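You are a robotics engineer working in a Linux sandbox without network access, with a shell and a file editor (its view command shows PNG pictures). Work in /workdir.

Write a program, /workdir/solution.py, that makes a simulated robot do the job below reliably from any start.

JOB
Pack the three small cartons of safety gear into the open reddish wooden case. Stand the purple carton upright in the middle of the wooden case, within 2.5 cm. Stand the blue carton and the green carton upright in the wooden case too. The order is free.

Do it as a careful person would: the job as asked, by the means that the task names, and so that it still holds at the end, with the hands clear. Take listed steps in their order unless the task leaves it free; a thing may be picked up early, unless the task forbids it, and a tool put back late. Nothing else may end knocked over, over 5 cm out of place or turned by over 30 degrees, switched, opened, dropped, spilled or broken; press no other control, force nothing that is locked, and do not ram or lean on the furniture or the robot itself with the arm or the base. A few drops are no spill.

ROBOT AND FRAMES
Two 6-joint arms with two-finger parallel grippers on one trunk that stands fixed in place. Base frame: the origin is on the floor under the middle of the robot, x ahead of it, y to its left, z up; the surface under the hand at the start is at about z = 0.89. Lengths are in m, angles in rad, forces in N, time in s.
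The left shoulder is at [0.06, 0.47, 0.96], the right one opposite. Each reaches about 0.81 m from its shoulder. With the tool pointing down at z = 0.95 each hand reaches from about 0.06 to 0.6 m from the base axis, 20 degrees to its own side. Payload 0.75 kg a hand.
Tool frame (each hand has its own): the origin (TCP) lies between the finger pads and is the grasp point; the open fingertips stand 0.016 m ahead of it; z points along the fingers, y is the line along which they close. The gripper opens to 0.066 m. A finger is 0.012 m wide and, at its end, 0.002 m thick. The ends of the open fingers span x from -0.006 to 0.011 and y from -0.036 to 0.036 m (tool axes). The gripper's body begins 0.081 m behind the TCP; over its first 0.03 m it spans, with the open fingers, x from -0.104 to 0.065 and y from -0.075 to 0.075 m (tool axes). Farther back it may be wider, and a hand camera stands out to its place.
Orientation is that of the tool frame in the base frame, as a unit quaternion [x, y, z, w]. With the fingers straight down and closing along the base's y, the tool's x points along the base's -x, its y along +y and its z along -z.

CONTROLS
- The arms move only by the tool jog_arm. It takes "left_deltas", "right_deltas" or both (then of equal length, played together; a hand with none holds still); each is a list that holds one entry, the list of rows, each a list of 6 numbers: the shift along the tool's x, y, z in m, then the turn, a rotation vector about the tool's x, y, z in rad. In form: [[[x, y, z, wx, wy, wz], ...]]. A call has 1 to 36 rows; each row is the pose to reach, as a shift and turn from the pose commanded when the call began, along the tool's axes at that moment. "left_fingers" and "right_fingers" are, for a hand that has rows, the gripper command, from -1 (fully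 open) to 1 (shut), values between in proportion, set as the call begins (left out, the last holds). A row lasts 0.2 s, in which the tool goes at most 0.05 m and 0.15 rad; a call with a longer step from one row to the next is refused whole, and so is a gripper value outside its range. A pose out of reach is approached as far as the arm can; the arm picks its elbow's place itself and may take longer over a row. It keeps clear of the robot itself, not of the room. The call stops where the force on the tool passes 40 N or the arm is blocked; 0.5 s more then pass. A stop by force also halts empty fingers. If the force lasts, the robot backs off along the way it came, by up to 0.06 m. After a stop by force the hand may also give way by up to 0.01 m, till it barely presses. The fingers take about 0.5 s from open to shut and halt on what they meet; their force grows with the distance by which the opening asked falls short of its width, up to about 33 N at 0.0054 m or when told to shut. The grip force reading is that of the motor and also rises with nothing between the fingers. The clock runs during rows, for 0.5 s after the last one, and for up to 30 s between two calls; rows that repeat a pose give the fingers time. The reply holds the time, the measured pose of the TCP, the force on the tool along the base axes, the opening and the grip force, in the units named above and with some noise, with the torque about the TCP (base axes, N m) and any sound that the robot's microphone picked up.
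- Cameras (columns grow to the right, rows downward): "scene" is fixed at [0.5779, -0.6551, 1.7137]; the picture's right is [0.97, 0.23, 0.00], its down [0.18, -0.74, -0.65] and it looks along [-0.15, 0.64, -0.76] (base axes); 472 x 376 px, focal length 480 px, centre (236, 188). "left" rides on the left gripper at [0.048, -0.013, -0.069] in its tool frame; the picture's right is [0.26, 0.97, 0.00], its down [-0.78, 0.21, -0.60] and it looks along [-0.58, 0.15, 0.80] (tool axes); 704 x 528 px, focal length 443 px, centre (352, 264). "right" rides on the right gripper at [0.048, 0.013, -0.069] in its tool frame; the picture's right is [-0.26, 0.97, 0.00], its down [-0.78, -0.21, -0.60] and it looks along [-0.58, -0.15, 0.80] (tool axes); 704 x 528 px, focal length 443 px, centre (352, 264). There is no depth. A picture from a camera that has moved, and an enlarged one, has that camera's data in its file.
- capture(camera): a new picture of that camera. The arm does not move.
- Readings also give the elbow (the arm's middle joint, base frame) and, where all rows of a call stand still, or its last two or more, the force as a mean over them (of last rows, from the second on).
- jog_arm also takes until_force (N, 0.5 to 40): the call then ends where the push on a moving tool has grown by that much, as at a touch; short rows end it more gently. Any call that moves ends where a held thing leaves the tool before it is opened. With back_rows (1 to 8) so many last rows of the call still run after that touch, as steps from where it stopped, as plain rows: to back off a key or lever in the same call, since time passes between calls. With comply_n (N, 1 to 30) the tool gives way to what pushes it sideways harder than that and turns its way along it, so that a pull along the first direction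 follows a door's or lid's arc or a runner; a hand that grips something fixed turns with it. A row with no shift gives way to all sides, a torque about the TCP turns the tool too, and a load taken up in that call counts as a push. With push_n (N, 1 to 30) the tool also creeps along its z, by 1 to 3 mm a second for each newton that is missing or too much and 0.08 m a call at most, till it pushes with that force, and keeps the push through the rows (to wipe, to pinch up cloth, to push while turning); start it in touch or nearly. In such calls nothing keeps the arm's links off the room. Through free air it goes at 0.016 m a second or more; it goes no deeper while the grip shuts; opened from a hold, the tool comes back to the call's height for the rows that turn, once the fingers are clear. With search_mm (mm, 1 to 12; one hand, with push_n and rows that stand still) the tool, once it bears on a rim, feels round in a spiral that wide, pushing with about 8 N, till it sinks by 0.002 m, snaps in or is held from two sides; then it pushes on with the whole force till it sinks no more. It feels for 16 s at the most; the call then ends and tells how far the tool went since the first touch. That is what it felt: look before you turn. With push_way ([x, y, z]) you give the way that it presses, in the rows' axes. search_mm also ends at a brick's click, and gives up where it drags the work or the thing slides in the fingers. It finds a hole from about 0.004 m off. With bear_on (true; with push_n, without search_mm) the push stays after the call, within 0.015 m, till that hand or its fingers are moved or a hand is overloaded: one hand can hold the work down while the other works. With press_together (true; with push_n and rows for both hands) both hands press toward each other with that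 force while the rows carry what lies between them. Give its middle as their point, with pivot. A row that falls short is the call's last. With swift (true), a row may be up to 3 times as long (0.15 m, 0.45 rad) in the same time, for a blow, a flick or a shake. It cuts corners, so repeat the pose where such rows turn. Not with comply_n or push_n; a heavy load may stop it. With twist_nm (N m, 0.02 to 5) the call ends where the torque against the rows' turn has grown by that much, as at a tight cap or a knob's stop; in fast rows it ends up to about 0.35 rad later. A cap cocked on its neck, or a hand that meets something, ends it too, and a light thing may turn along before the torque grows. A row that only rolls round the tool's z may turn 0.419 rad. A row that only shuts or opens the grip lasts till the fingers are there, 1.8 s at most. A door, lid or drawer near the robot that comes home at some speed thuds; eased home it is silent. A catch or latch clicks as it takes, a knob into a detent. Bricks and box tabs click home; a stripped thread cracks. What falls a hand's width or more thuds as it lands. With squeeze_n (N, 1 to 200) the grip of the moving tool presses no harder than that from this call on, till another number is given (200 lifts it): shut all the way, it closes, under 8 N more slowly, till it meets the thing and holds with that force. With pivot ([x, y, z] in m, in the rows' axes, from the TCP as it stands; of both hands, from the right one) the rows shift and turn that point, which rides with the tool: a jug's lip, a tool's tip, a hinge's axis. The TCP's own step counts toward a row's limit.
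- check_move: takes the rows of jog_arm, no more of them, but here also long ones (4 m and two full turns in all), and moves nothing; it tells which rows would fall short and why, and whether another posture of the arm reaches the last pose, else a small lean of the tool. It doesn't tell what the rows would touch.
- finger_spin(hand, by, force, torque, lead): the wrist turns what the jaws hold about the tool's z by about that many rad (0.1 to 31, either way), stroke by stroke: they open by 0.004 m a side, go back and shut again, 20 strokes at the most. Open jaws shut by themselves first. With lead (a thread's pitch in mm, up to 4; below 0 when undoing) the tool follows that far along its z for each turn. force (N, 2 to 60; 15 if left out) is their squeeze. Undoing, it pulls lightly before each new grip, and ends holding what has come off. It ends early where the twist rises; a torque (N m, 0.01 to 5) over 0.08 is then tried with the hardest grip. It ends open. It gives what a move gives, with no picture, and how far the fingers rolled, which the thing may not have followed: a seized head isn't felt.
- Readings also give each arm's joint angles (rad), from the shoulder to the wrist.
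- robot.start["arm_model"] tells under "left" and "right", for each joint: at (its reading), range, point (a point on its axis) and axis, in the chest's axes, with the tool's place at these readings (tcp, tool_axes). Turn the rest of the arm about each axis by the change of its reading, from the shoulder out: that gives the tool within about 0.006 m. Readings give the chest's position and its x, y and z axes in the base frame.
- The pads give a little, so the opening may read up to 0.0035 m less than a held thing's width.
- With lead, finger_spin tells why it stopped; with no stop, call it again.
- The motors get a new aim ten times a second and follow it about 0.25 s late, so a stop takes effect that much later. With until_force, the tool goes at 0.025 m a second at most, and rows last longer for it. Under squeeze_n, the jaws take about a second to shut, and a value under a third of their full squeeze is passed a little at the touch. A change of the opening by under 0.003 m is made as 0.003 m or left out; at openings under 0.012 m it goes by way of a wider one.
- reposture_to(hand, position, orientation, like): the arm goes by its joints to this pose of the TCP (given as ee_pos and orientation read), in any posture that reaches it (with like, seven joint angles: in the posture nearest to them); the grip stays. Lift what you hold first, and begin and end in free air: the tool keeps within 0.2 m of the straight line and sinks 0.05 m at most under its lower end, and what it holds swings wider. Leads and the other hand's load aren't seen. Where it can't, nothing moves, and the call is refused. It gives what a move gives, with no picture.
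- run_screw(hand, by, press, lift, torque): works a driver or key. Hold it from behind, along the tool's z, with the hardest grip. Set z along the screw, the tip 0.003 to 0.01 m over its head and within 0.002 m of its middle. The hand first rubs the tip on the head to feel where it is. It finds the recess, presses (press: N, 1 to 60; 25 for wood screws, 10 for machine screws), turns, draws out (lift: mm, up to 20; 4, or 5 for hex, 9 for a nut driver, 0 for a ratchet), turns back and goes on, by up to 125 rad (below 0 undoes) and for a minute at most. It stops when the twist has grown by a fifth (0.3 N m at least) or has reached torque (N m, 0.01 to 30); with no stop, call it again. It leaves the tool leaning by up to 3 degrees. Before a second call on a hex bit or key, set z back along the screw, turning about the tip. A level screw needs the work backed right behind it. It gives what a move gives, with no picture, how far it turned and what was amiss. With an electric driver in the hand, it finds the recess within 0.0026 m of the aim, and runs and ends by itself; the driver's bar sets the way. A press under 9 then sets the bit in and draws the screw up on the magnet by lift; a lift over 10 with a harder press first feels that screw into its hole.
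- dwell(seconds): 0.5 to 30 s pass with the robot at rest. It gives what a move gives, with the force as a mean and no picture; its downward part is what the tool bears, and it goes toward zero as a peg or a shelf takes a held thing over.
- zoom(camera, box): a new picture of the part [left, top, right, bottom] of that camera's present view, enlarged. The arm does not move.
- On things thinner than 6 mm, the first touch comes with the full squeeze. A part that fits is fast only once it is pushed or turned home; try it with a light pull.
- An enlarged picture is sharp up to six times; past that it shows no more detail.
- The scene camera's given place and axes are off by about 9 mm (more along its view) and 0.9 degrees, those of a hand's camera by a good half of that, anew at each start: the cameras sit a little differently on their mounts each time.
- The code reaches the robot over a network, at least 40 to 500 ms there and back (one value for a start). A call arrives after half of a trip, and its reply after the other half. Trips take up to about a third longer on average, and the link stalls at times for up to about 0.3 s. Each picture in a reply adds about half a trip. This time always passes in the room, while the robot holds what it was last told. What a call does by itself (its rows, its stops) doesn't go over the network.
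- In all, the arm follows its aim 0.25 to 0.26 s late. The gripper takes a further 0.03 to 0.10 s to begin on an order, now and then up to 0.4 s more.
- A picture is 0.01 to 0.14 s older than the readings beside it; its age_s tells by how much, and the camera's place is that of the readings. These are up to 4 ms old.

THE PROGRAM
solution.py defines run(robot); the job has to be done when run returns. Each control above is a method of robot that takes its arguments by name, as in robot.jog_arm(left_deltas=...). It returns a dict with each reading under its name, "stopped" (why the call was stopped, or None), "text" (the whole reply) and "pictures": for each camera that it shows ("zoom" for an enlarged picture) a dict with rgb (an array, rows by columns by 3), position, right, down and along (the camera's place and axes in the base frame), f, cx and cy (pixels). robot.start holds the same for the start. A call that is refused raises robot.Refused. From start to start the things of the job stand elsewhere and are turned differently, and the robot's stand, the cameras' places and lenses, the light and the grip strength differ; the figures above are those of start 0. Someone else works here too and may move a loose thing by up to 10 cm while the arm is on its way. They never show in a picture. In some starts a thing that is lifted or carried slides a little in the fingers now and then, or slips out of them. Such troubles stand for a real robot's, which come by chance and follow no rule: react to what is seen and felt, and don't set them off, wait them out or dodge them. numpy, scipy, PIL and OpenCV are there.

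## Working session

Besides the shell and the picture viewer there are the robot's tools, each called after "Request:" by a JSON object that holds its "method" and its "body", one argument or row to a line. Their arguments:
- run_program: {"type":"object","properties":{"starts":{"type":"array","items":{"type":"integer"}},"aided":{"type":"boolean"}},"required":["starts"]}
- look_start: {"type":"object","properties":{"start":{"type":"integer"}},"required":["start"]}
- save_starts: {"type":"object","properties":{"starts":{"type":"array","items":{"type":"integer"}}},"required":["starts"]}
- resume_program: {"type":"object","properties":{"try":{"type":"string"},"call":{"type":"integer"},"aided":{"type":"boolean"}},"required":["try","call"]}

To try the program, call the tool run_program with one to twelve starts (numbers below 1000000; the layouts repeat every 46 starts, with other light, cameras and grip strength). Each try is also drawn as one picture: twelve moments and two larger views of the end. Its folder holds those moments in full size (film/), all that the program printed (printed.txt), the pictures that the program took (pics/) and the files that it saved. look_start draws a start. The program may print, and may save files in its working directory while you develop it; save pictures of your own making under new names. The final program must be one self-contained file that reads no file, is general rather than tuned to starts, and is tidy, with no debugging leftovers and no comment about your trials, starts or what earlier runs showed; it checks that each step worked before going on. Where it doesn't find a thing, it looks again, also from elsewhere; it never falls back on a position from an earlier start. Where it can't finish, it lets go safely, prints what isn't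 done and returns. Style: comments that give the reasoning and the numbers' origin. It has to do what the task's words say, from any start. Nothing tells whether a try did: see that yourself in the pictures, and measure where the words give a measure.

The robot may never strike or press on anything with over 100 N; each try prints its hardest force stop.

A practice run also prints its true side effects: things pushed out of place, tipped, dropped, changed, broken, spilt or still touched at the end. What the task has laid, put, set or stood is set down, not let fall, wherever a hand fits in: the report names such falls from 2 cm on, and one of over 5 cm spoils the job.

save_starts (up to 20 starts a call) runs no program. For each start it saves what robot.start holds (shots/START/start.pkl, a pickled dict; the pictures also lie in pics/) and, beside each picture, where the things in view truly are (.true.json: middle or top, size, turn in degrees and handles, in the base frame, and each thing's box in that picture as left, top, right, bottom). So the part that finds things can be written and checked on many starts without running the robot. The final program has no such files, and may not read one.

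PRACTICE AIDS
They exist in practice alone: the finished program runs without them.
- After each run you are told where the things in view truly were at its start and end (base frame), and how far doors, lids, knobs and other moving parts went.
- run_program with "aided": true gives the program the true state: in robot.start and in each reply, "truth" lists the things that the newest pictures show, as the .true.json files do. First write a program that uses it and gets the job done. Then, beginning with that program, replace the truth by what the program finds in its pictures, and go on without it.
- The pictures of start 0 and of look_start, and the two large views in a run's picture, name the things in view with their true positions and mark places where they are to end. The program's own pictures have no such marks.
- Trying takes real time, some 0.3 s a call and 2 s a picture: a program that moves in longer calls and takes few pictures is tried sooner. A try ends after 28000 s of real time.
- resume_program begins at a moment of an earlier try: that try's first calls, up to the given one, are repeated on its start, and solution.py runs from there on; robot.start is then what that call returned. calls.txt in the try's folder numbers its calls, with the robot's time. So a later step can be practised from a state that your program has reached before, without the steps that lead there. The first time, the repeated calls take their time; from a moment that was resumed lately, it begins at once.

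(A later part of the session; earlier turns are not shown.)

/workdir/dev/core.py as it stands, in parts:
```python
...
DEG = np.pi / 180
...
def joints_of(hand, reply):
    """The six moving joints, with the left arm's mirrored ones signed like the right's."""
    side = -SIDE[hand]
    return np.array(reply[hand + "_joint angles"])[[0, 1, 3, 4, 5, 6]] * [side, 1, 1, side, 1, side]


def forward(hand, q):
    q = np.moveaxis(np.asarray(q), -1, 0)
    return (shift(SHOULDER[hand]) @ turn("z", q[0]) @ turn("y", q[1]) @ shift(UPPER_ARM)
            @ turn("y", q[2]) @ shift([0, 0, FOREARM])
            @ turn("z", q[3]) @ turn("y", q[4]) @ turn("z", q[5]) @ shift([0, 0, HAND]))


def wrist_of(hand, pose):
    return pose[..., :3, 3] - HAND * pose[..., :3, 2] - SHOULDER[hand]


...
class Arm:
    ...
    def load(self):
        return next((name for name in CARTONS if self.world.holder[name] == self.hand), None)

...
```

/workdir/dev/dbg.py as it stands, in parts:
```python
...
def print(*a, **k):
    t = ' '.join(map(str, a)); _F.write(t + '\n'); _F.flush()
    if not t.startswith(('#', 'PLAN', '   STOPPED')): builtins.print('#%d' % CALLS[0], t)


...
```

Request:
{"method": "run_program", "body": {
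  "starts": [6,7,8,9,10,11,12,13,14,15,16,17],
  "aided": true
}}

```text
start 6: the program ran to its end; ended at 598 s after 497 calls; force stops 1, the hardest at 40 N; side effects: none; picture: runs/010_start6/film.png
truly, at the start (base frame, m): box of mask filters middle [0.312, -0.195, 0.94], turned 90.0 degrees; cherry box top [0.688, -0.069, 0.9], turned -17.0 degrees; box of nitrile gloves middle [0.47, -0.129, 0.94], turned 81.0 degrees; box of lens wipes middle [0.284, 0.016, 0.94], turned -48.0 degrees; cherry box middle [0.688, -0.069, 0.925], turned -17.0 degrees
truly, at the end (base frame, m): box of mask filters middle [0.692, -0.07, 0.95], turned 44.0 degrees; cherry box top [0.688, -0.069, 0.9], turned -17.0 degrees; box of nitrile gloves middle [0.637, -0.133, 0.95], turned -16.0 degrees; box of lens wipes middle [0.284, 0.016, 0.94], turned -48.0 degrees; hex bolt middle [0.397, 0.648, 0.898], turned 40.0 degrees; sanding blank middle [0.59, 0.474, 0.905], turned 70.0 degrees
#22 The purple carton has slid by 0.030 m; it is set down to be taken anew.
#63 Trying anew: the right arm was stopped in row 15 (right hand): the force on the tool passed its limit at 40 N (the readings are from after the stop); the commanded pose is now the measured one
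#133 Trying anew: the green one is not to be seen where it was
#144 Trying anew: the green one is not to be seen where it was
#155 Trying anew: the green one is not to be seen where it was
#166 Trying anew: the green one is not to be seen where it was
#177 Trying anew: the green one is not to be seen where it was
#188 Trying anew: the green one is not to be seen where it was
#199 Trying anew: the green one is not to be seen where it was
#210 Trying anew: the green one is not to be seen where it was
#221 Trying anew: the green one is not to be seen where it was
#232 Trying anew: the green one is not to be seen where it was
#243 Trying anew: the green one is not to be seen where it was
#254 Trying anew: the green one is not to be seen where it was
#265 Trying anew: the green one is not to be seen where it was
#276 Trying anew: the green one is not to be seen where it was
#287 Trying anew: the green one is not to be seen where it was
#298 Trying anew: the green one is not to be seen where it was
#309 Trying anew: the green one is not to be seen where it was
#320 Trying anew: the green one is not to be seen where it was
#331 Trying anew: the green one is not to be seen where it was
#342 Trying anew: the green one is not to be seen where it was
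#353 Trying anew: the green one is not to be seen where it was
#364 Trying anew: the green one is not to be seen where it was
#375 Trying anew: the green one is not to be seen where it was
#386 Trying anew: the green one is not to be seen where it was
#397 Trying anew: the green one is not to be seen where it was
#408 Trying anew: the green one is not to be seen where it was
#419 Trying anew: the green one is not to be seen where it was
#430 Trying anew: the green one is not to be seen where it was
#441 Trying anew: the green one is not to be seen where it was
#452 Trying anew: the green one is not to be seen where it was
#463 Trying anew: the green one is not to be seen where it was
#474 Trying anew: the green one is not to be seen where it was
#485 Trying anew: the green one is not to be seen where it was
#496 Trying anew: the green one is not to be seen where it was
#497 Not done: green not packed.

start 7: the program ran to its end; ended at 183 s after 117 calls; force stops 0; side effects: none; picture: runs/010_start7/film.png
truly, at the start (base frame, m): box of mask filters middle [0.361, -0.006, 0.94], turned 90.0 degrees; cherry box top [0.58, 0.019, 0.9], turned 95.0 degrees; box of nitrile gloves middle [0.297, -0.196, 0.94], turned 59.0 degrees; box of lens wipes middle [0.291, 0.099, 0.94], turned -8.0 degrees; cherry box middle [0.58, 0.019, 0.925], turned 95.0 degrees
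truly, at the end (base frame, m): box of mask filters middle [0.582, 0.019, 0.95], turned 36.0 degrees; cherry box top [0.58, 0.019, 0.9], turned 95.0 degrees; box of nitrile gloves middle [0.51, -0.041, 0.95], turned 5.0 degrees; box of lens wipes middle [0.503, 0.049, 0.95], turned -84.0 degrees; sanding blank middle [0.522, 0.52, 0.905], turned 70.0 degrees; hex bolt middle [0.397, 0.648, 0.898], turned 40.0 degrees
#117 All cartons are packed.

start 8: the program ran to its end; ended at 217 s after 180 calls; force stops 5, the hardest at 40 N; side effects: none; picture: runs/010_start8/film.png
truly, at the start (base frame, m): box of mask filters middle [0.453, -0.029, 0.94], turned 90.0 degrees; cherry box top [0.665, 0.072, 0.9], turned 12.0 degrees; box of nitrile gloves middle [0.368, -0.02, 0.94], turned -174.0 degrees; box of lens wipes middle [0.445, 0.217, 0.94], turned -70.0 degrees; wrench middle [0.439, -0.78, 0.893], turned 20.0 degrees
truly, at the end (base frame, m): box of mask filters middle [0.675, 0.079, 0.95], turned 130.0 degrees; box of nitrile gloves middle [0.638, 0.025, 0.95], turned 162.0 degrees; box of lens wipes middle [0.612, 0.153, 0.95], turned -3.0 degrees; hex bolt middle [0.447, 0.648, 0.898], turned 40.0 degrees
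#30 Trying anew: the left arm was stopped in row 9 (left hand): the force on the tool passed its limit at 40 N (the readings are from after the stop); the commanded pose is now the measured one
#40 Trying anew: the left arm was stopped in row 9 (left hand): the force on the tool passed its limit at 40 N (the readings are from after the stop); the commanded pose is now the measured one
#70 Trying anew: the purple one is not to be seen where it was
#94 Trying anew: the left arm was stopped in row 10 (left hand): the force on the tool passed its limit at 40 N (the readings are from after the stop); the commanded pose is now the measured one
#107 Trying anew: the left arm was stopped in row 10 (left hand): the force on the tool passed its limit at 40 N (the readings are from after the stop); the commanded pose is now the measured one
#151 Trying anew: the left arm was stopped in row 7 (left hand): the force on the tool passed its limit at 40 N (the readings are from after the stop); the commanded pose is now the measured one
#180 All cartons are packed.

start 9: the program ran to its end; ended at 452 s after 324 calls; force stops 22, the hardest at 40 N; side effects: none; picture: runs/010_start9/film.png
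truly, at the start (base frame, m): box of mask filters middle [0.423, 0.063, 0.94], turned 90.0 degrees; cherry box top [0.716, 0.231, 0.9], turned -103.0 degrees; box of nitrile gloves middle [0.468, -0.078, 0.94], turned -37.0 degrees; box of lens wipes middle [0.426, 0.226, 0.94], turned 46.0 degrees
truly, at the end (base frame, m): box of mask filters middle [0.718, 0.23, 0.95], turned 152.0 degrees; cherry box top [0.716, 0.231, 0.9], turned -103.0 degrees; box of nitrile gloves middle [0.639, 0.214, 0.95], turned -28.0 degrees; box of lens wipes middle [0.655, 0.301, 0.95], turned -13.0 degrees; hex bolt middle [0.497, 0.648, 0.898], turned 40.0 degrees
force on the tool passed its limit at 40 N (the readings are from after the stop); the commanded pose is now the measured one
#176 Trying anew: the left arm was stopped in row 3 (left hand): the force on the tool passed its limit at 40 N (the readings are from after the stop); the commanded pose is now the measured one
#181 Trying anew: the left arm was stopped in row 5 (left hand): the force on the tool passed its limit at 40 N (the readings are from after the stop); the commanded pose is now the measured one
#186 Trying anew: the left arm was stopped in row 5 (left hand): the force on the tool passed its limit at 40 N (the readings are from after the stop); the commanded pose is now the measured one
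#191 Trying anew: the left arm was stopped in row 5 (left hand): the force on the tool passed its limit at 40 N (the readings are from after the stop); the commanded pose is now the measured one
#196 Trying anew: the left arm was stopped in row 5 (left hand): the force on the tool passed its limit at 40 N (the readings are from after the stop); the commanded pose is now the measured one
#201 Trying anew: the left arm was stopped in row 4 (left hand): the force on the tool passed its limit at 40 N (the readings are from after the stop); the commanded pose is now the measured one
#245 Trying anew: the left arm was stopped in row 11 (left hand): the force on the tool passed its limit at 40 N (the readings are from after the stop); the commanded pose is now the measured one
#258 Trying anew: the left arm was stopped in row 9 (left hand): the force on the tool passed its limit at 40 N (the readings are from after the stop); the commanded pose is now the measured one
#268 Trying anew: the left arm was stopped in row 11 (left hand): the force on the tool passed its limit at 40 N (the readings are from after the stop); the commanded pose is now the measured one
#277 Trying anew: the left arm was stopped in row 10 (left hand): the force on the tool passed its limit at 40 N (the readings are from after the stop); the commanded pose is now the measured one
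#286 Trying anew: the left arm was stopped in row 12 (left hand): the force on the tool passed its limit at 40 N (the readings are from after the stop); the commanded pose is now the measured one
#296 Trying anew: the left arm was stopped in row 11 (left hand): the force on the tool passed its limit at 40 N (the readings are from after the stop); the commanded pose is now the measured one
#324 All cartons are packed.

start 10: the program ran to its end; ended at 155 s after 122 calls; force stops 0; side effects: none; picture: runs/010_start10/film.png
truly, at the start (base frame, m): box of mask filters middle [0.29, 0.074, 0.94], turned 90.0 degrees; cherry box top [0.704, 0.169, 0.9], turned -18.0 degrees; box of nitrile gloves middle [0.363, 0.016, 0.94], turned 49.0 degrees; box of lens wipes middle [0.349, 0.26, 0.94], turned -37.0 degrees; cherry box middle [0.704, 0.169, 0.925], turned -18.0 degrees
truly, at the end (base frame, m): box of mask filters middle [0.701, 0.165, 0.95], turned 147.0 degrees; box of nitrile gloves middle [0.647, 0.106, 0.95], turned 162.0 degrees; box of lens wipes middle [0.693, 0.249, 0.95], turned -17.0 degrees
#122 All cartons are packed.

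start 11: the program ran to its end; ended at 188 s after 124 calls; force stops 0; side effects: none; picture: runs/010_start11/film.png
truly, at the start (base frame, m): box of mask filters middle [0.277, -0.018, 0.94], turned 90.0 degrees; cherry box top [0.585, 0.116, 0.9], turned 165.0 degrees; box of nitrile gloves middle [0.359, -0.001, 0.94], turned -133.0 degrees; box of lens wipes middle [0.289, 0.106, 0.94], turned 140.0 degrees; cherry box middle [0.585, 0.116, 0.925], turned 165.0 degrees
truly, at the end (base frame, m): box of mask filters middle [0.583, 0.114, 0.95], turned -165.0 degrees; cherry box top [0.585, 0.116, 0.9], turned 165.0 degrees; box of nitrile gloves middle [0.531, 0.052, 0.95], turned -14.0 degrees; box of lens wipes middle [0.605, 0.187, 0.95], turned 180.0 degrees; sanding blank middle [0.542, 0.57, 0.905], turned 70.0 degrees; wrench middle [0.389, -0.73, 0.893], turned 20.0 degrees
#124 All cartons are packed.

start 12: the program ran to its end; ended at 159 s after 129 calls; force stops 0; side effects: none; picture: runs/010_start12/film.png
truly, at the start (base frame, m): box of mask filters middle [0.374, -0.18, 0.94], turned 90.0 degrees; cherry box top [0.57, -0.233, 0.9], turned 6.0 degrees; box of nitrile gloves middle [0.383, -0.336, 0.94], turned 131.0 degrees; box of lens wipes middle [0.419, 0.125, 0.94], turned -120.0 degrees; cherry box middle [0.57, -0.233, 0.925], turned 6.0 degrees
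truly, at the end (base frame, m): box of mask filters middle [0.571, -0.234, 0.95], turned -175.0 degrees; cherry box top [0.57, -0.233, 0.9], turned 6.0 degrees; box of nitrile gloves middle [0.544, -0.312, 0.95], turned -84.0 degrees; box of lens wipes middle [0.527, -0.163, 0.95], turned -174.0 degrees; sanding blank middle [0.59, 0.444, 0.905], turned 70.0 degrees; cherry box middle [0.57, -0.233, 0.925], turned 6.0 degrees; hex bolt middle [0.397, 0.698, 0.898], turned 40.0 degrees
#129 All cartons are packed.

start 13: the program ran to its end; ended at 143 s after 119 calls; force stops 0; side effects: none; picture: runs/010_start13/film.png
truly, at the start (base frame, m): box of mask filters middle [0.269, -0.14, 0.94], turned 90.0 degrees; cherry box top [0.476, 0.016, 0.9], turned -112.0 degrees; box of nitrile gloves middle [0.282, -0.254, 0.94], turned -74.0 degrees; box of lens wipes middle [0.27, 0.07, 0.94], turned 90.0 degrees; cherry box middle [0.476, 0.016, 0.925], turned -112.0 degrees
truly, at the end (base frame, m): box of mask filters middle [0.475, 0.013, 0.95], turned 159.0 degrees; cherry box top [0.476, 0.016, 0.9], turned -112.0 degrees; box of nitrile gloves middle [0.533, -0.045, 0.95], turned -112.0 degrees; box of lens wipes middle [0.422, 0.075, 0.95], turned 68.0 degrees; sanding blank middle [0.45, 0.52, 0.905], turned 70.0 degrees
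#119 All cartons are packed.

start 14: the program ran to its end; ended at 367 s after 421 calls; force stops 38, the hardest at 40 N; side effects: none; picture: runs/010_start14/film.png
truly, at the start (base frame, m): box of mask filters middle [0.473, 0.129, 0.94], turned 90.0 degrees; cherry box top [0.68, 0.23, 0.9], turned 18.0 degrees; box of nitrile gloves middle [0.492, -0.074, 0.94], turned 43.0 degrees; box of lens wipes middle [0.378, 0.276, 0.94], turned -118.0 degrees; cherry box middle [0.68, 0.23, 0.925], turned 18.0 degrees
truly, at the end (base frame, m): box of mask filters middle [0.684, 0.229, 0.95], turned 138.0 degrees; cherry box top [0.68, 0.23, 0.9], turned 18.0 degrees; box of nitrile gloves middle [0.492, -0.074, 0.94], turned 43.0 degrees; box of lens wipes middle [0.542, 0.134, 0.94], turned -60.0 degrees; hex bolt middle [0.447, 0.698, 0.898], turned 40.0 degrees
 on the tool passed its limit at 40 N (the readings are from after the stop); the commanded pose is now the measured one
#316 Trying anew: the left arm was stopped in row 3 (left hand): the force on the tool passed its limit at 40 N (the readings are from after the stop); the commanded pose is now the measured one
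#325 Trying anew: the left arm was stopped in row 3 (left hand): the force on the tool passed its limit at 40 N (the readings are from after the stop); the commanded pose is now the measured one
#334 Trying anew: the left arm was stopped in row 3 (left hand): the force on the tool passed its limit at 40 N (the readings are from after the stop); the commanded pose is now the measured one
#340 Trying anew: the left arm was stopped in row 3 (left hand): the force on the tool passed its limit at 40 N (the readings are from after the stop); the commanded pose is now the measured one
#345 Trying anew: the left arm was stopped in row 3 (left hand): the force on the tool passed its limit at 40 N (the readings are from after the stop); the commanded pose is now the measured one
#353 Trying anew: the left arm was stopped in row 1 (left hand): the force on the tool passed its limit at 40 N (the readings are from after the stop); the commanded pose is now the measured one
#362 Trying anew: the left arm was stopped in row 1 (left hand): the force on the tool passed its limit at 40 N (the readings are from after the stop); the commanded pose is now the measured one
#371 Trying anew: the left arm was stopped in row 1 (left hand): the force on the tool passed its limit at 40 N (the readings are from after the stop); the commanded pose is now the measured one
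#380 Trying anew: the left arm was stopped in row 1 (left hand): the force on the tool passed its limit at 40 N (the readings are from after the stop); the commanded pose is now the measured one
#389 Trying anew: the left arm was stopped in row 1 (left hand): the force on the tool passed its limit at 40 N (the readings are from after the stop); the commanded pose is now the measured one
#398 Trying anew: the left arm was stopped in row 1 (left hand): the force on the tool passed its limit at 40 N (the readings are from after the stop); the commanded pose is now the measured one
#400 Trying anew: the left arm was stopped in row 4 (left hand): the force on the tool passed its limit at 40 N (the readings are from after the stop); the commanded pose is now the measured one
#421 Not done: blue, green not packed.

start 15: the program ran to its end; ended at 140 s after 117 calls; force stops 0; side effects: none; picture: runs/010_start15/film.png
truly, at the start (base frame, m): box of mask filters middle [0.348, 0.282, 0.94], turned 90.0 degrees; cherry box top [0.564, 0.219, 0.9], turned 92.0 degrees; box of nitrile gloves middle [0.472, -0.018, 0.94], turned 11.0 degrees; box of lens wipes middle [0.485, 0.386, 0.94], turned -81.0 degrees; hex bolt middle [0.397, 0.698, 0.898], turned 40.0 degrees; wrench middle [0.389, -0.73, 0.893], turned 20.0 degrees; cherry box middle [0.564, 0.219, 0.925], turned 92.0 degrees; sanding blank middle [0.59, 0.749, 0.905], turned 70.0 degrees
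truly, at the end (base frame, m): box of mask filters middle [0.563, 0.223, 0.95], turned -58.0 degrees; cherry box top [0.564, 0.219, 0.9], turned 92.0 degrees; box of nitrile gloves middle [0.639, 0.257, 0.95], turned -72.0 degrees; box of lens wipes middle [0.491, 0.181, 0.95], turned 3.0 degrees; cherry box middle [0.564, 0.219, 0.925], turned 92.0 degrees; hex bolt middle [0.397, 0.698, 0.898], turned 40.0 degrees
#117 All cartons are packed.

start 16: the program ran to its end; ended at 212 s after 190 calls; force stops 0; side effects: none; picture: runs/010_start16/film.png
truly, at the start (base frame, m): box of mask filters middle [0.335, -0.063, 0.94], turned 90.0 degrees; cherry box top [0.671, -0.181, 0.9], turned 108.0 degrees; box of nitrile gloves middle [0.355, -0.26, 0.94], turned -24.0 degrees; box of lens wipes middle [0.481, 0.105, 0.94], turned -29.0 degrees; cherry box middle [0.671, -0.181, 0.925], turned 108.0 degrees
truly, at the end (base frame, m): box of mask filters middle [0.67, -0.18, 0.95], turned 18.0 degrees; cherry box top [0.671, -0.181, 0.9], turned 108.0 degrees; box of nitrile gloves middle [0.59, -0.171, 0.95], turned 48.0 degrees; box of lens wipes middle [0.617, -0.253, 0.95], turned -162.0 degrees; sanding blank middle [0.59, 0.465, 0.905], turned 70.0 degrees; wrench middle [0.389, -0.73, 0.893], turned 20.0 degrees
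#22 The purple carton has slid by 0.027 m; it is set down to be taken anew.
#190 All cartons are packed.

start 17: the program ran to its end; ended at 185 s after 122 calls; force stops 0; side effects: none; picture: runs/010_start17/film.png
truly, at the start (base frame, m): box of mask filters middle [0.432, -0.328, 0.94], turned 90.0 degrees; cherry box top [0.676, -0.369, 0.9], turned 33.0 degrees; box of nitrile gloves middle [0.341, -0.464, 0.94], turned -7.0 degrees; box of lens wipes middle [0.398, -0.14, 0.94], turned -49.0 degrees; tailstock crank middle [0.377, 0.57, 1.191], turned to 0.0 degrees (shut 0.0, open 1440.0); cedar offcut middle [0.298, 0.55, 0.899], turned 87.0 degrees; hex bolt middle [0.397, 0.348, 0.898], turned 40.0 degrees; sanding blank middle [0.59, 0.27, 0.905], turned 70.0 degrees; cherry box middle [0.676, -0.369, 0.925], turned 33.0 degrees
truly, at the end (base frame, m): box of mask filters middle [0.677, -0.367, 0.95], turned -12.0 degrees; cherry box top [0.676, -0.369, 0.9], turned 33.0 degrees; box of nitrile gloves middle [0.605, -0.325, 0.95], turned 32.0 degrees; box of lens wipes middle [0.686, -0.449, 0.95], turned -161.0 degrees; tailstock crank middle [0.377, 0.57, 1.191], turned to 0.0 degrees (shut 0.0, open 1440.0); hex bolt middle [0.397, 0.348, 0.898], turned 40.0 degrees; sanding blank middle [0.59, 0.27, 0.905], turned 70.0 degrees
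truly, parts that move: tailstock crank turns from 0 (shut) to 1440 (open) degrees: 0 at the start, 0 to 0 on the way, 0 at the end
#122 All cartons are packed.
```

```bash
cd /workdir && cat > dev/stops.py <<'EOF'
import sys,pickle;sys.path.insert(0,'dev')
from core import *
np.set_printoptions(precision=2,suppress=True,linewidth=190)
for run in sys.argv[1:]:
    L=pickle.load(open(f'runs/{run}/log.pkl','rb'));print(run)
    for k,(n,a,r) in enumerate(L):
        if r.get('stopped'):
            h='left' if 'left' in r['stopped'] else 'right';q=joints_of(h,r);P=forward(h,q)
            print(' ',k,r['stopped'][:24],len(a.get(h+'_deltas',[[]])[0]),'tcp',(P[:3,3]*1e3).round(),'wrist %.3f'%norm(wrist_of(h,P)),'q',(q/DEG).round(),'F',np.round(r[h+'_ft_force']),'open %.0f'%(r[h+'_opening']*1e3))
EOF
python dev/stops.py 010_start6 010_start8 010_start9 010_start14 | cut -c1-200; sed -n 20,50p runs/010_start8/trace.txt | cut -c1-160
```

```text
010_start6
  63 stopped in row 15 (right 15 tcp [690. -69. 989.] wrist 0.593 q [ 29.  54.  35.  22.  34. -27.] F [-25. -13.  -5.] open 38
010_start8
  30 stopped in row 9 (left h 15 tcp [ 628.   33. 1046.] wrist 0.589 q [-44.  47.  38.  34.  44. -39.] F [-16.  16.  -9.] open 39
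  40 stopped in row 9 (left h 14 tcp [ 628.   29. 1036.] wrist 0.589 q [-44.  48.  39.  35.  43. -40.] F [-18.  19.  -9.] open 39
  94 stopped in row 10 (left  15 tcp [ 672.   76. 1027.] wrist 0.591 q [-28.  50.  36. -30.  41.  36.] F [-25.  12.  -7.] open 39
  107 stopped in row 10 (left  14 tcp [ 676.   78. 1041.] wrist 0.594 q [-28.  50.  34. -28.  42.  33.] F [-25.  12.  -8.] open 39
  151 stopped in row 7 (left h 14 tcp [ 614.  155. 1070.] wrist 0.591 q [-36.  40.  36.  22.  71. -32.] F [-19.  16. -14.] open 39
010_start9
  32 stopped in row 13 (left  15 tcp [ 718.  226. 1005.] wrist 0.591 q [-23.  48.  36.  11.  51.  -9.] F [-24.  11. -10.] open 38
  46 stopped in row 12 (left  14 tcp [719. 224. 989.] wrist 0.592 q [-19.  50.  36.  -6.  51.  15.] F [-23.   8.  -8.] open 38
  57 stopped in row 1 (left h 1 tcp [ 693.  234. 1080.] wrist 0.596 q [-19.  42.  32.  -5.  61.  14.] F [22. -7. 10.] open 38
  70 stopped in row 12 (left  13 tcp [718. 226. 990.] wrist 0.587 q [-19.  48.  40.  -6.  48.  16.] F [ 6. -2.  0.] open 38
  81 stopped in row 1 (left h 1 tcp [ 680.  239. 1089.] wrist 0.597 q [-19.  41.  31.  -4.  66.  14.] F [-25.   9. -14.] open 38
  97 stopped in row 1 (left h 1 tcp [721. 223. 983.] wrist 0.595 q [-19.  52.  33.  -5.  53.  15.] F [23. -8.  6.] open 38
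  130 stopped in row 10 (left  12 tcp [468. -81. 992.] wrist 0.592 q [-58.  49.  36.  18.  58. -21.] F [-16.  25.  -8.] open 66
  147 stopped in row 7 (left h 11 tcp [469. -78. 996.] wrist 0.594 q [-58.  49.  34.  17.  60. -20.] F [-12.  19.  -8.] open 66
  148 stopped in row 2 (left h 4 tcp [ 466.  -76. 1000.] wrist 0.592 q [-58.  48.  36.  17.  60. -20.] F [-12.  18.  -2.] open 66
  171 stopped in row 2 (left h 17 tcp [ 449.  -43. 1097.] wrist 0.597 q [-57.  40.  31.  14.  71. -15.] F [-14.  22. -15.] open 38
  176 stopped in row 3 (left h 17 tcp [ 470.  -28. 1088.] wrist 0.595 q [-54.  40.  33.  13.  70. -13.] F [-19.  29. -14.] open 38
  181 stopped in row 5 (left h 16 tcp [ 509.    7. 1086.] wrist 0.593 q [-49.  39.  35.  10.  68. -10.] F [-20.  23. -15.] open 38
  186 stopped in row 5 (left h 13 tcp [ 544.   45. 1083.] wrist 0.592 q [-43.  38.  36.   8.  68.  -6.] F [-20.  20. -14.] open 38
  191 stopped in row 5 (left h 11 tcp [ 574.   86. 1087.] wrist 0.591 q [-38.  37.  37.   6.  68.  -2.] F [-25.  20. -14.] open 38
  196 stopped in row 5 (left h 9 tcp [ 591.  112. 1084.] wrist 0.589 q [-35.  37.  38.   4.  67.  -0.] F [-23.  17. -15.] open 38
  201 stopped in row 4 (left h 7 tcp [ 609.  144. 1084.] wrist 0.587 q [-31.  36.  40.   3.  66.   2.] F [-0.  2.  2.] open 38
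  245 stopped in row 11 (left  15 tcp [ 656.  301. 1045.] wrist 0.590 q [-14.  39.  37.  -5.  76.  18.] F [-28.   8. -13.] open 38
  258 stopped in row 9 (left h 13 tcp [ 659.  301. 1054.] wrist 0.591 q [-17.  39.  37.   4.  75.  -0.] F [-26.   9. -12.] open 38
  268 stopped in row 11 (left  15 tcp [ 659.  298. 1044.] wrist 0.590 q [-17.  40.  37.   3.  75.  -0.] F [-29.   9. -13.] open 38
  277 stopped in row 10 (left  14 tcp [ 660.  298. 1049.] wrist 0.591 q [-17.  39.  37.   3.  75.   0.] F [-26.   8. -13.] open 38
  286 stopped in row 12 (left  15 tcp [ 660.  300. 1041.] wrist 0.588 q [-17.  39.  39.   4.  73.  -0.] F [-30.   9. -13.] open 38
  296 stopped in row 11 (left  15 tcp [ 659.  298. 1043.] wrist 0.589 q [-17.  39.  38.   4.  75.   0.] F [-31.   9. -13.] open 38
010_start14
  30 stopped in row 11 (left  14 tcp [ 679.  226. 1022.] wrist 0.590 q [-17.  44.  38. -17.  63.  31.] F [-30.   8.  -9.] open 39
  39 stopped in row 13 (left  15 tcp [680. 226. 999.] wrist 0.586 q [-17.  45.  41. -17.  60.  32.] F [-26.   7.  -8.] open 39
  52 stopped in row 12 (left  16 tcp [ 685.  227. 1020.] wrist 0.591 q [-17.  45.  36. -17.  62.  31.] F [-26.   7. -10.] open 39
  66 stopped in row 11 (left  15 tcp [ 684.  229. 1003.] wrist 0.593 q [-17.  47.  35. -16.  64.  31.] F [-29.   8.  -8.] open 39
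  79 stopped in row 11 (left  14 tcp [ 681.  225. 1019.] wrist 0.591 q [-17.  45.  36. -17.  63.  31.] F [-31.   9. -10.] open 39
  90 stopped in row 1 (left h 1 tcp [ 655.  236. 1087.] wrist 0.597 q [-17.  40.  31. -16.  73.  28.] F [-17.   4.  -9.] open 39
  100 stopped in row 11 (left  15 tcp [ 681.  225. 1021.] wrist 0.593 q [-17.  45.  35. -17.  64.  31.] F [-31.   9. -10.] open 39
  113 stopped in row 11 (left  15 tcp [ 683.  230. 1026.] wrist 0.593 q [-17.  45.  35. -17.  64.  30.] F [-34.  10. -11.] open 39
  125 stopped in row 1 (left h 1 tcp [ 663.  231. 1074.] wrist 0.597 q [-17.  42.  31. -16.  72.  28.] F [-28.   9. -13.] open 39
  136 stopped in row 12 (left  15 tcp [ 682.  228. 1007.] wrist 0.590 q [-17.  45.  38. -18.  62.  32.] F [-28.   8.  -9.] open 39
  148 stopped in row 1 (left h 1 tcp [ 658.  233. 1088.] wrist 0.598 q [-17.  41.  30. -16.  73.  28.] F [-7.  3. -3.] open 39
  156 stopped in row 11 (left  15 tcp [ 682.  228. 1022.] wrist 0.591 q [-17.  45.  37. -17.  63.  32.] F [-33.   9. -10.] open 39
  169 stopped in row 10 (left  13 tcp [ 683.  225. 1020.] wrist 0.593 q [-17.  46.  35. -17.  63.  31.] F [-32.   8. -10.] open 39
  214 stopped in row 10 (left  14 tcp [ 659.  140. 1036.] wrist 0.592 q [-37.  47.  36.  35.  59. -43.] F [-22.  17.  -8.] open 38
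  220 stopped in row 4 (left h 4 tcp [ 662.  150. 1091.] wrist 0.595 q [-33.  42.  33.  22.  58. -22.] F [ 1.  0. -1.] open 38
  228 stopped in row 1 (left h 1 tcp [ 663.  151. 1082.] wrist 0.591 q [-33.  41.  37.  20.  55. -22.] F [-12.   9.  -5.] open 38
  238 stopped in row 1 (left h 1 tcp [ 659.  147. 1086.] wrist 0.594 q [-33.  42.  34.  20.  58. -21.] F [12. -8.  6.] open 38
  247 stopped in row 1 (left h 1 tcp [ 660.  151. 1091.] wrist 0.592 q [-33.  41.  35.  20.  57. -21.] F [-9.  6. -1.] open 38
  256 stopped in row 1 (left h 1 tcp [ 658.  147. 1078.] wrist 0.589 q [-33.  41.  39.  20.  54. -23.] F [-13.   9.  -5.] open 38
  265 stopped in row 3 (left h 15 tcp [ 660.  151. 1088.] wrist 0.593 q [-33.  41.  35.  20.  58. -21.] F [-28.  19. -13.] open 38
  274 stopped in row 1 (left h 1 tcp [ 659.  147. 1079.] wrist 0.590 q [-33.  41.  37.  20.  56. -21.] F [12. -8.  8.] open 38
  283 stopped in row 1 (left h 1 tcp [ 661.  150. 1092.] wrist 0.594 q [-33.  42.  34.  19.  57. -21.] F [10. -5.  7.] open 38
  294 stopped in row 2 (left h 2 tcp [ 664.  144. 1065.] wrist 0.597 q [-33.  45.  31.  19.  59. -20.] F [ 3. -2.  5.] open 38
  295 stopped in row 3 (left h 3 tcp [ 659.  147. 1082.] wrist 0.595 q [-33.  43.  33.  19.  59. -21.] F [ 5. -4.  8.] open 38
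  296 stopped in row 2 (left h 2 tcp [ 654.  150. 1106.] wrist 0.596 q [-33.  41.  32.  18.  60. -20.] F [-28.  18. -14.] open 38
  305 stopped in row 4 (left h 14 tcp [ 660.  148. 1085.] wrist 0.590 q [-33.  41.  37.  20.  55. -22.] F [-25.  16. -13.] open 38
  316 stopped in row 3 (left h 14 tcp [ 658.  147. 1085.] wrist 0.590 q [-33.  41.  37.  20.  56. -22.] F [-27.  19. -12.] open 38
  325 stopped in row 3 (left h 15 tcp [ 659.  147. 1079.] wrist 0.589 q [-33.  41.  38.  21.  55. -23.] F [-20.  13. -11.] open 38
  334 stopped in row 3 (left h 15 tcp [ 659.  150. 1084.] wrist 0.591 q [-33.  41.  37.  20.  56. -22.] F [-27.  18. -12.] open 38
  340 stopped in row 3 (left h 3 tcp [ 660.  148. 1092.] wrist 0.595 q [-33.  42.  33.  21.  59. -20.] F [12. -8.  6.] open 38
  345 stopped in row 3 (left h 3 tcp [ 659.  150. 1092.] wrist 0.595 q [-33.  42.  33.  21.  59. -21.] F [-22.  16. -12.] open 38
  353 stopped in row 1 (left h 1 tcp [ 660.  150. 1082.] wrist 0.590 q [-33.  41.  37.  20.  56. -22.] F [-28.  19. -13.] open 38
  362 stopped in row 1 (left h 1 tcp [ 659.  148. 1078.] wrist 0.590 q [-33.  41.  37.  21.  56. -23.] F [-29.  18. -13.] open 38
  371 stopped in row 1 (left h 1 tcp [ 657.  148. 1087.] wrist 0.591 q [-33.  41.  37.  20.  56. -22.] F [-15.  10.  -6.] open 38
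  380 stopped in row 1 (left h 1 tcp [ 659.  147. 1083.] wrist 0.592 q [-33.  41.  36.  20.  56. -22.] F [-16.  11.  -6.] open 38
  389 stopped in row 1 (left h 1 tcp [ 660.  150. 1085.] wrist 0.591 q [-33.  41.  36.  20.  56. -22.] F [-15.  10.  -6.] open 38
  398 stopped in row 1 (left h 1 tcp [ 660.  149. 1088.] wrist 0.594 q [-33.  42.  34.  19.  57. -21.] F [-11.   7.  -3.] open 38
  400 stopped in row 4 (left h 13 tcp [ 653.  149. 1089.] wrist 0.591 q [-32.  40.  37.  15.  57. -14.] F [-28.  18. -14.] open 38
#18 look left: C(7,2,-1;-0) P(7,1,0;0) B(7,1,0;0) G(6,1,0;0)  cal lr 0.1s
#19   l t29 fingers 0 -> 38.7 force 14.2
#20   l t31 n30 to [ 360  -20 1108] miss [-1.6 -1.3 -0.9] 1.0deg F[ -6  29 -12] open 38.7 q4 89
#21 look right: C(7,2,-1;-0) P(7,1,0;0) B*[-14,25,l61](7,2,0;1) g(6,1,0;0)  cal lr 0.1s
#22 look scene: C(7,2,-1;-0) P(7,1,0;0) B*[-13,25,l60](6,1,0;1) G(6,1,0;0)  cal lr 0.1s
#23 look left: C(7,2,-1;-0) p(7,1,0;0) B*[-14,24,l60](7,1,-1;0) g(6,1,0;0)  cal lr 0.1s
PLAN blue left lean 60 d24 b14 to (-35,-40) cost 0.0/2.2 0.5s
#24   l t37 n60 to [ 624   42 1103] miss [ 3.4  3.9 -0.7] 0.8deg F[-25  23 -10] open 38.7 q4 51
#25 look right: C(7,2,-1;-0) P(7,1,0;0) B*[-16,27,l61](8,2,1;1) g(6,1,0;0)  cal lr 0.1s
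#26 look scene: C(7,2,-1;-0) P(7,1,0;0) B*[-15,27,l60](6,2,1;0) G(6,1,0;0)  cal lr 0.1s
#27 look left: c(7,1,-1;-0) p(7,1,1;0) B*[-15,25,l60](7,3,0;-0) g(6,0,0;0)  cal lr 0.1s
#28   l t39 n1 to [ 622   40 1103] miss [ 0.2  1.5 -6.6] 1.0deg F[ 6 -4  5] open 38.7 q4 51
#29   l t40 n1 to [ 622   40 1103] miss [-0.6 -1.2  1.8] 0.4deg F[-7  8 -1] open 38.7 q4 51
   STOPPED stopped in row 9 (left hand): the force on the tool passed its limit at 40 N (the readings are from after the stop); the commanded pose is now the me
Trying anew: the left arm was stopped in row 9 (left hand): the force on the tool passed its limit at 40 N (the readings are from after the stop); the commanded
#31   l t44 n13 to [ 622   42 1102] miss [-2.3  2.4 25. ] 2.1deg F[  0   1 -10] open 38.7 q4 52
#32 look left: c(7,1,-1;-0) p(7,1,1;0) B*[-16,25,l60](8,2,1;0) g(6,0,0;0)  cal lr 0.1s
#33 look right: C(7,1,-1;-0) P(7,1,1;0) B*[-16,25,l60](8,2,1;0) g(6,0,0;0)  cal lr 0.1s
#34 look scene: C(7,1,-1;-0) P(7,1,1;0) B*[-15,25,l60](8,1,0;-0) G(6,0,0;0)  cal lr 0.1s
PLAN blue left lean 60 d25 b15 to (-35,-40) cost 0.0/2.1 0.5s
#36   l t48 n60 to [ 622   40 1101] miss [0.5 2.2 1.7] 0.4deg F[ 4 -5  7] open 38.7 q4 51
#37 look right: C(7,1,-1;-0) P(7,1,1;0) B*[-16,24,l61](8,2,1;0) g(6,0,0;0)  cal lr 0.1s
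#38 look scene: C(7,1,-1;-0) P(7,1,1;0) B*[-15,23,l61](7,1,2;0) G(6,0,0;0)  cal lr 0.1s
#39 look left: c(7,1,-1;-0) p(7,1,1;0) B*[-15,24,l61](7,1,2;0) g(6,0,0;0)  cal lr 0.1s
   STOPPED stopped in row 9 (left hand): the force on the tool passed its limit at 40 N (the readings are from after the stop); the commanded pose is now the me
Trying anew: the left arm was stopped in row 9 (left hand): the force on the tool passed its limit at 40 N (the readings are from after the stop); the commanded
#41   l t54 n15 to [ 619   40 1103] miss [-1.3  3.1  9.1] 1.1deg F[ 8 -6 -4] open 38.7 q4 51
#42 look left: c(7,1,-1;-0) p(7,1,1;0) B*[-16,24,l61](6,1,1;-0) g(6,0,0;0)  cal lr 0.1s
#43 look right: C(7,1,-1;-0) P(7,1,1;0) B*[-16,24,l61](7,1,1;-0) g(6,0,0;0)  cal lr 0.1s
#44 look scene: C(7,1,-1;-0) P(7,1,1;0) B*[-15,24,l60](7,1,0;-0) G(6,0,0;0)  cal lr 0.1s
PLAN blue left lean 60 d24 b15 to (-35,-40) cost 0.0/2.2 0.5s
```

View /workdir/runs/010_start14/film.png

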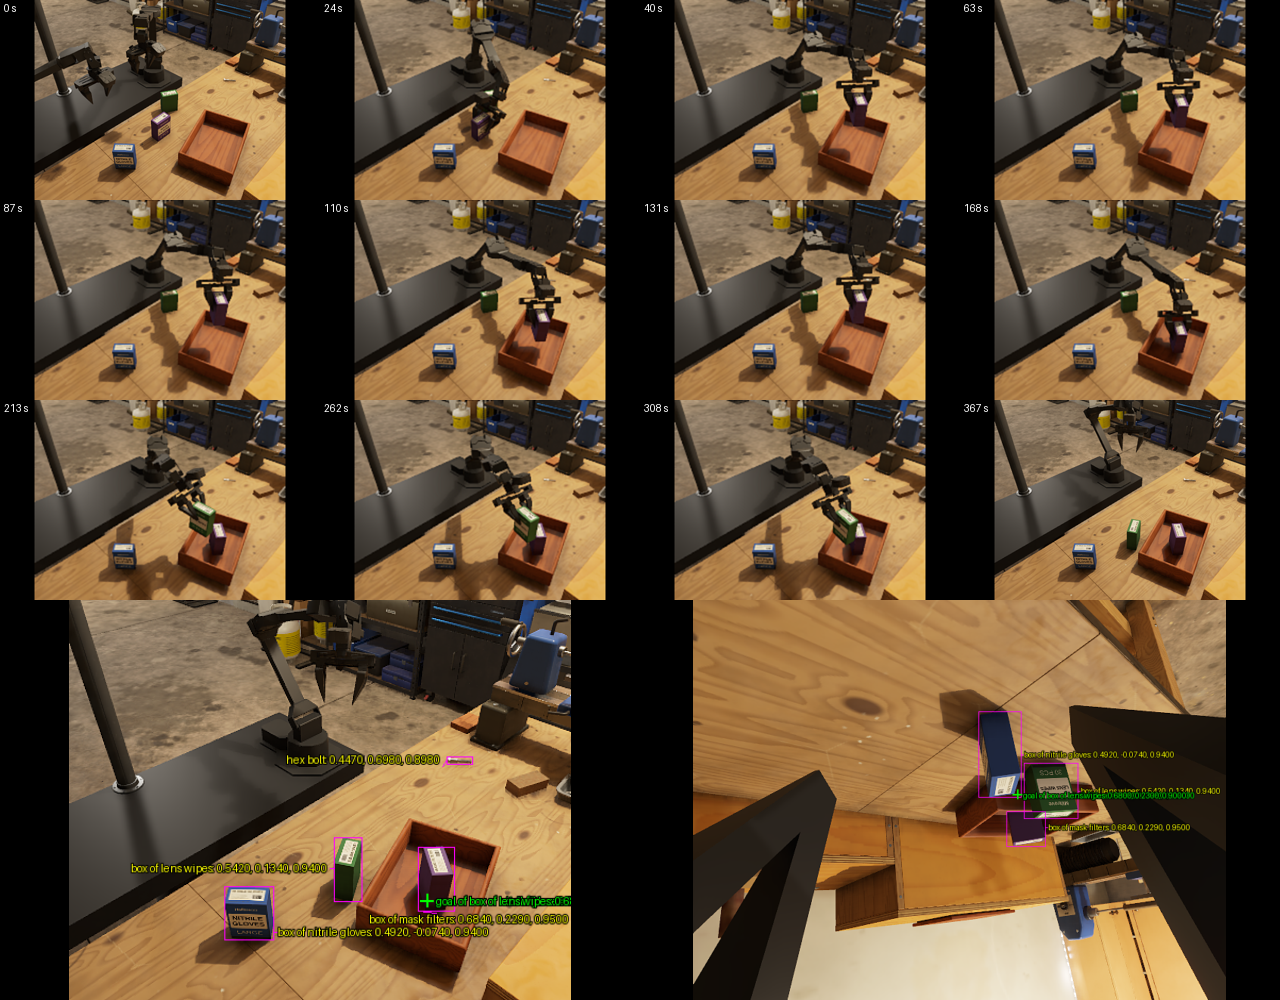

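```bash
cd /workdir && ls && wc -l src/* && cat src/1_geometry.py && cat dev/mk.sh
```

```text
dev
pics
runs
shots
solution.py
src
start0
  189 src/1_geometry.py
  320 src/2_vision.py
  291 src/3_world.py
  199 src/4_plan.py
  181 src/5_arm.py
  280 src/6_job.py
 1460 total
"""Pack three cartons upright into the wooden case, the purple one in its middle.

The readings are some degrees off, so the program keeps one estimate (a Kalman filter) of
the things' poses together with the errors of the joints and of the cameras, and feeds it
with the outlines of the cartons, the case and its own fingers. A small search picks the
order, the arm, the lean of the hand and the spot for each carton. Every step is checked in
a new picture, and the plan is made anew from what is seen.

Poses are 4 x 4 matrices in the base frame; lengths are in m and angles in rad.
"""
import functools
import itertools
from collections import namedtuple

import cv2
import numpy as np
from numpy.linalg import inv, norm
from scipy.spatial.transform import Rotation

# ---------------------------------------------------------------------------- the things

BENCH = 0.89                                # height of the work surface
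CARTON = np.array([0.075, 0.040, 0.100])    # width, thickness, height; only 0.040 fits the jaws
BORDER = 0.006                              # strip of colour round the label on a carton's top
CASE = np.array([0.200, 0.280, 0.070])      # outside measures
WALL = 0.010                                # thickness of the case's walls and floor
FLOOR = BENCH + WALL
RIM = BENCH + CASE[2]
CARTONS = ("purple", "blue", "green")
THINGS = ("case",) + CARTONS
SIZE = {"case": CASE, **{name: CARTON for name in CARTONS}}

# ----------------------------------------------------------------------------- the robot

SIDE = {"left": 1, "right": -1}
OTHER = {"left": "right", "right": "left"}
# Link measures: robot.start["arm_model"] with every joint turned back to zero.
SHOULDER = {hand: np.array([0.06, 0.47 * side, 0.96]) for hand, side in SIDE.items()}
UPPER_ARM = np.array([0.0596, 0.0, 0.3])
FOREARM = 0.3
HAND = 0.2
# The stretched arm puts the wrist 0.606 from the shoulder. At 0.597 the elbow is still
# bent by 20 degrees, which leaves room for corrections.
REACH = 0.597
JAWS = 0.066
DEG = np.pi / 180


def shift(xyz):
    xyz = np.asarray(xyz, float)
    pose = np.tile(np.eye(4), xyz.shape[:-1] + (1, 1))
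    pose[..., :3, 3] = xyz
    return pose


def turn(axis, angle):
    """Turn about the axis "x", "y" or "z"."""
    angle = np.asarray(angle, float)
    i, j = {"x": (1, 2), "y": (2, 0), "z": (0, 1)}[axis]
    pose = np.tile(np.eye(4), angle.shape + (1, 1))
    pose[..., i, i] = pose[..., j, j] = np.cos(angle)
    pose[..., j, i] = np.sin(angle)
    pose[..., i, j] = -np.sin(angle)
    return pose


HALF_TURNS = turn("z", [0, np.pi])


def to_pose(step):
    """Pose from a shift and a rotation vector, the form of jog_arm's rows."""
    step = np.asarray(step, float)
    pose = shift(step[..., :3])
    pose[..., :3, :3] = Rotation.from_rotvec(step[..., 3:]).as_matrix()
    return pose


def to_step(pose):
    spin = Rotation.from_matrix(pose[..., :3, :3]).as_rotvec()
    return np.concatenate([pose[..., :3, 3], spin], -1)


def apply(pose, points):
    return points @ np.swapaxes(pose[..., :3, :3], -1, -2) + pose[..., None, :3, 3]


def wrap(angle):
    return (angle + np.pi) % (2 * np.pi) - np.pi


def yaw_of(pose):
    """Heading of a carton or a hand, read from its y axis, which stays level in both."""
    return np.arctan2(-pose[..., 0, 1], pose[..., 1, 1])


def hand_pose(xyz, heading, lean):
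    """Fingers down, then leant so that they point towards the heading; jaws close level."""
    return shift(xyz) @ turn("z", heading) @ turn("y", np.pi - lean)


def joints_of(hand, reply):
    """The six moving joints, with the left arm's mirrored ones signed like the right's."""
    side = -SIDE[hand]
    return np.array(reply[hand + "_joint angles"])[[0, 1, 3, 4, 5, 6]] * [side, 1, 1, side, 1, side]


def forward(hand, q):
    q = np.moveaxis(np.asarray(q), -1, 0)
    return (shift(SHOULDER[hand]) @ turn("z", q[0]) @ turn("y", q[1]) @ shift(UPPER_ARM)
            @ turn("y", q[2]) @ shift([0, 0, FOREARM])
            @ turn("z", q[3]) @ turn("y", q[4]) @ turn("z", q[5]) @ shift([0, 0, HAND]))


def wrist_of(hand, pose):
    return pose[..., :3, 3] - HAND * pose[..., :3, 2] - SHOULDER[hand]


def inverse(hand, pose):
    """Joints for a pose, elbow up and wrist bent downward; too far gives a straight arm."""
    wrist = wrist_of(hand, pose)
    upper, crank = norm(UPPER_ARM), np.arctan2(UPPER_ARM[0], UPPER_ARM[2])
    cosine = ((wrist ** 2).sum(-1) - upper ** 2 - FOREARM ** 2) / (2 * upper * FOREARM)
    bend = np.arccos(np.clip(cosine, -1, 1))
    waist = np.arctan2(wrist[..., 1], wrist[..., 0])
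    shoulder = (np.arctan2(norm(wrist[..., :2], axis=-1), wrist[..., 2]) - crank
                - np.arctan2(FOREARM * np.sin(bend), upper + FOREARM * np.cos(bend)))
    rest = turn("y", -(shoulder + bend + crank)) @ turn("z", -waist) @ pose
    return np.stack([waist, shoulder, bend + crank,
                     np.arctan2(rest[..., 1, 2], rest[..., 0, 2]),
                     np.arccos(np.clip(rest[..., 2, 2], -1, 1)),
                     np.arctan2(rest[..., 2, 1], -rest[..., 2, 0])], -1)


def joint_room(q):
    """Least angle left to a joint's end. The ends are arm_model's, less 5 degrees for the
    joints' errors; the wrist also keeps from stretching, where its two rolls line up."""
    low = np.array([-120, -99, 20, -150, 10, -168]) * DEG
    high = np.array([120, 65, 165, 150, 121, 168]) * DEG
    return np.minimum(q - low, high - q).min(-1)


def within_reach(hand, pose):
    """The pose, drawn level towards the shoulder as far as it lies out of reach."""
    wrist = wrist_of(hand, pose)
    out = norm(wrist[..., :2], axis=-1, keepdims=True)
    excess = np.maximum(out - np.sqrt(np.maximum(REACH ** 2 - wrist[..., 2:] ** 2, 0.01)), 0)
    return shift(-wrist * [1, 1, 0] * excess / out) @ pose


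def finger_section(z, opening):
    """Corners (low x, high x, inner y, outer y) of the finger on the +y side at this z.
    A finger is a wedge; the two sections were measured in the hand cameras' pictures."""
    tip = np.array([-0.0022, 0.0076, 0.0, 0.0022])          # at z = 0.0164
    root = np.array([-0.0217, 0.0195, 0.0052, 0.0255])      # at z = -0.040
    return tip + (root - tip) * (0.0164 - z) / 0.0564 + np.array([0, 0, 0.5, 0.5]) * opening


def gripper_balls(opening):
    """The hand as balls (x, y, z, radius in the tool frame), within the stated spans."""
    balls = []
    for z in (0.016, 0.004, -0.008, -0.02, -0.035, -0.05, -0.065):
        low, high, _, outer = finger_section(z, opening)
        across = (low, high) if z > -0.01 else (low, (low + high) / 2, high)
        balls += [(x, side * outer, z, 0) for x in across for side in (1, -1)]
    balls += [(x, y, -0.094, 0.014) for x in (-0.022, 0.022)
              for y in (-0.064, -0.032, 0, 0.032, 0.064)]                   # the jaws' rail
    balls += [(0.054, y, -0.078, 0.012) for y in (-0.013, 0.013)]           # the camera
    balls += [(-0.075, 0, -0.1, 0.034)]                                     # block opposite it
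    balls += [(0, 0, z, 0.036) for z in (-0.13, -0.165, -0.2)]              # the wrist
    return np.array(balls)


def case_walls(pose):
    """The four walls as (pose, size)."""
    walls = []
    for axis, side in itertools.product((0, 1), (1, -1)):
        size = CASE.copy()
        size[axis] = WALL
        walls.append((pose @ shift(side * (CASE - size) / 2), size))
    return walls


def in_case(case, xyz):
    return bool((np.abs(apply(inv(case), np.array([xyz]))[0, :2]) < CASE[:2] / 2 - WALL).all())


def half_height(pose, size=CARTON):
    return np.abs(pose[..., 2, :3]) @ size / 2

#!/bin/bash
# core.py: the clean program; solution.py: with "dbg", plus the practice logging
cd /workdir; cat src/[0-9]_*.py > dev/core.py
if [ "$1" = dbg ]; then cat dev/core.py dev/dbg.py $2 > solution.py; elif [ "$1" = clean ]; then cp dev/core.py solution.py; fi
```

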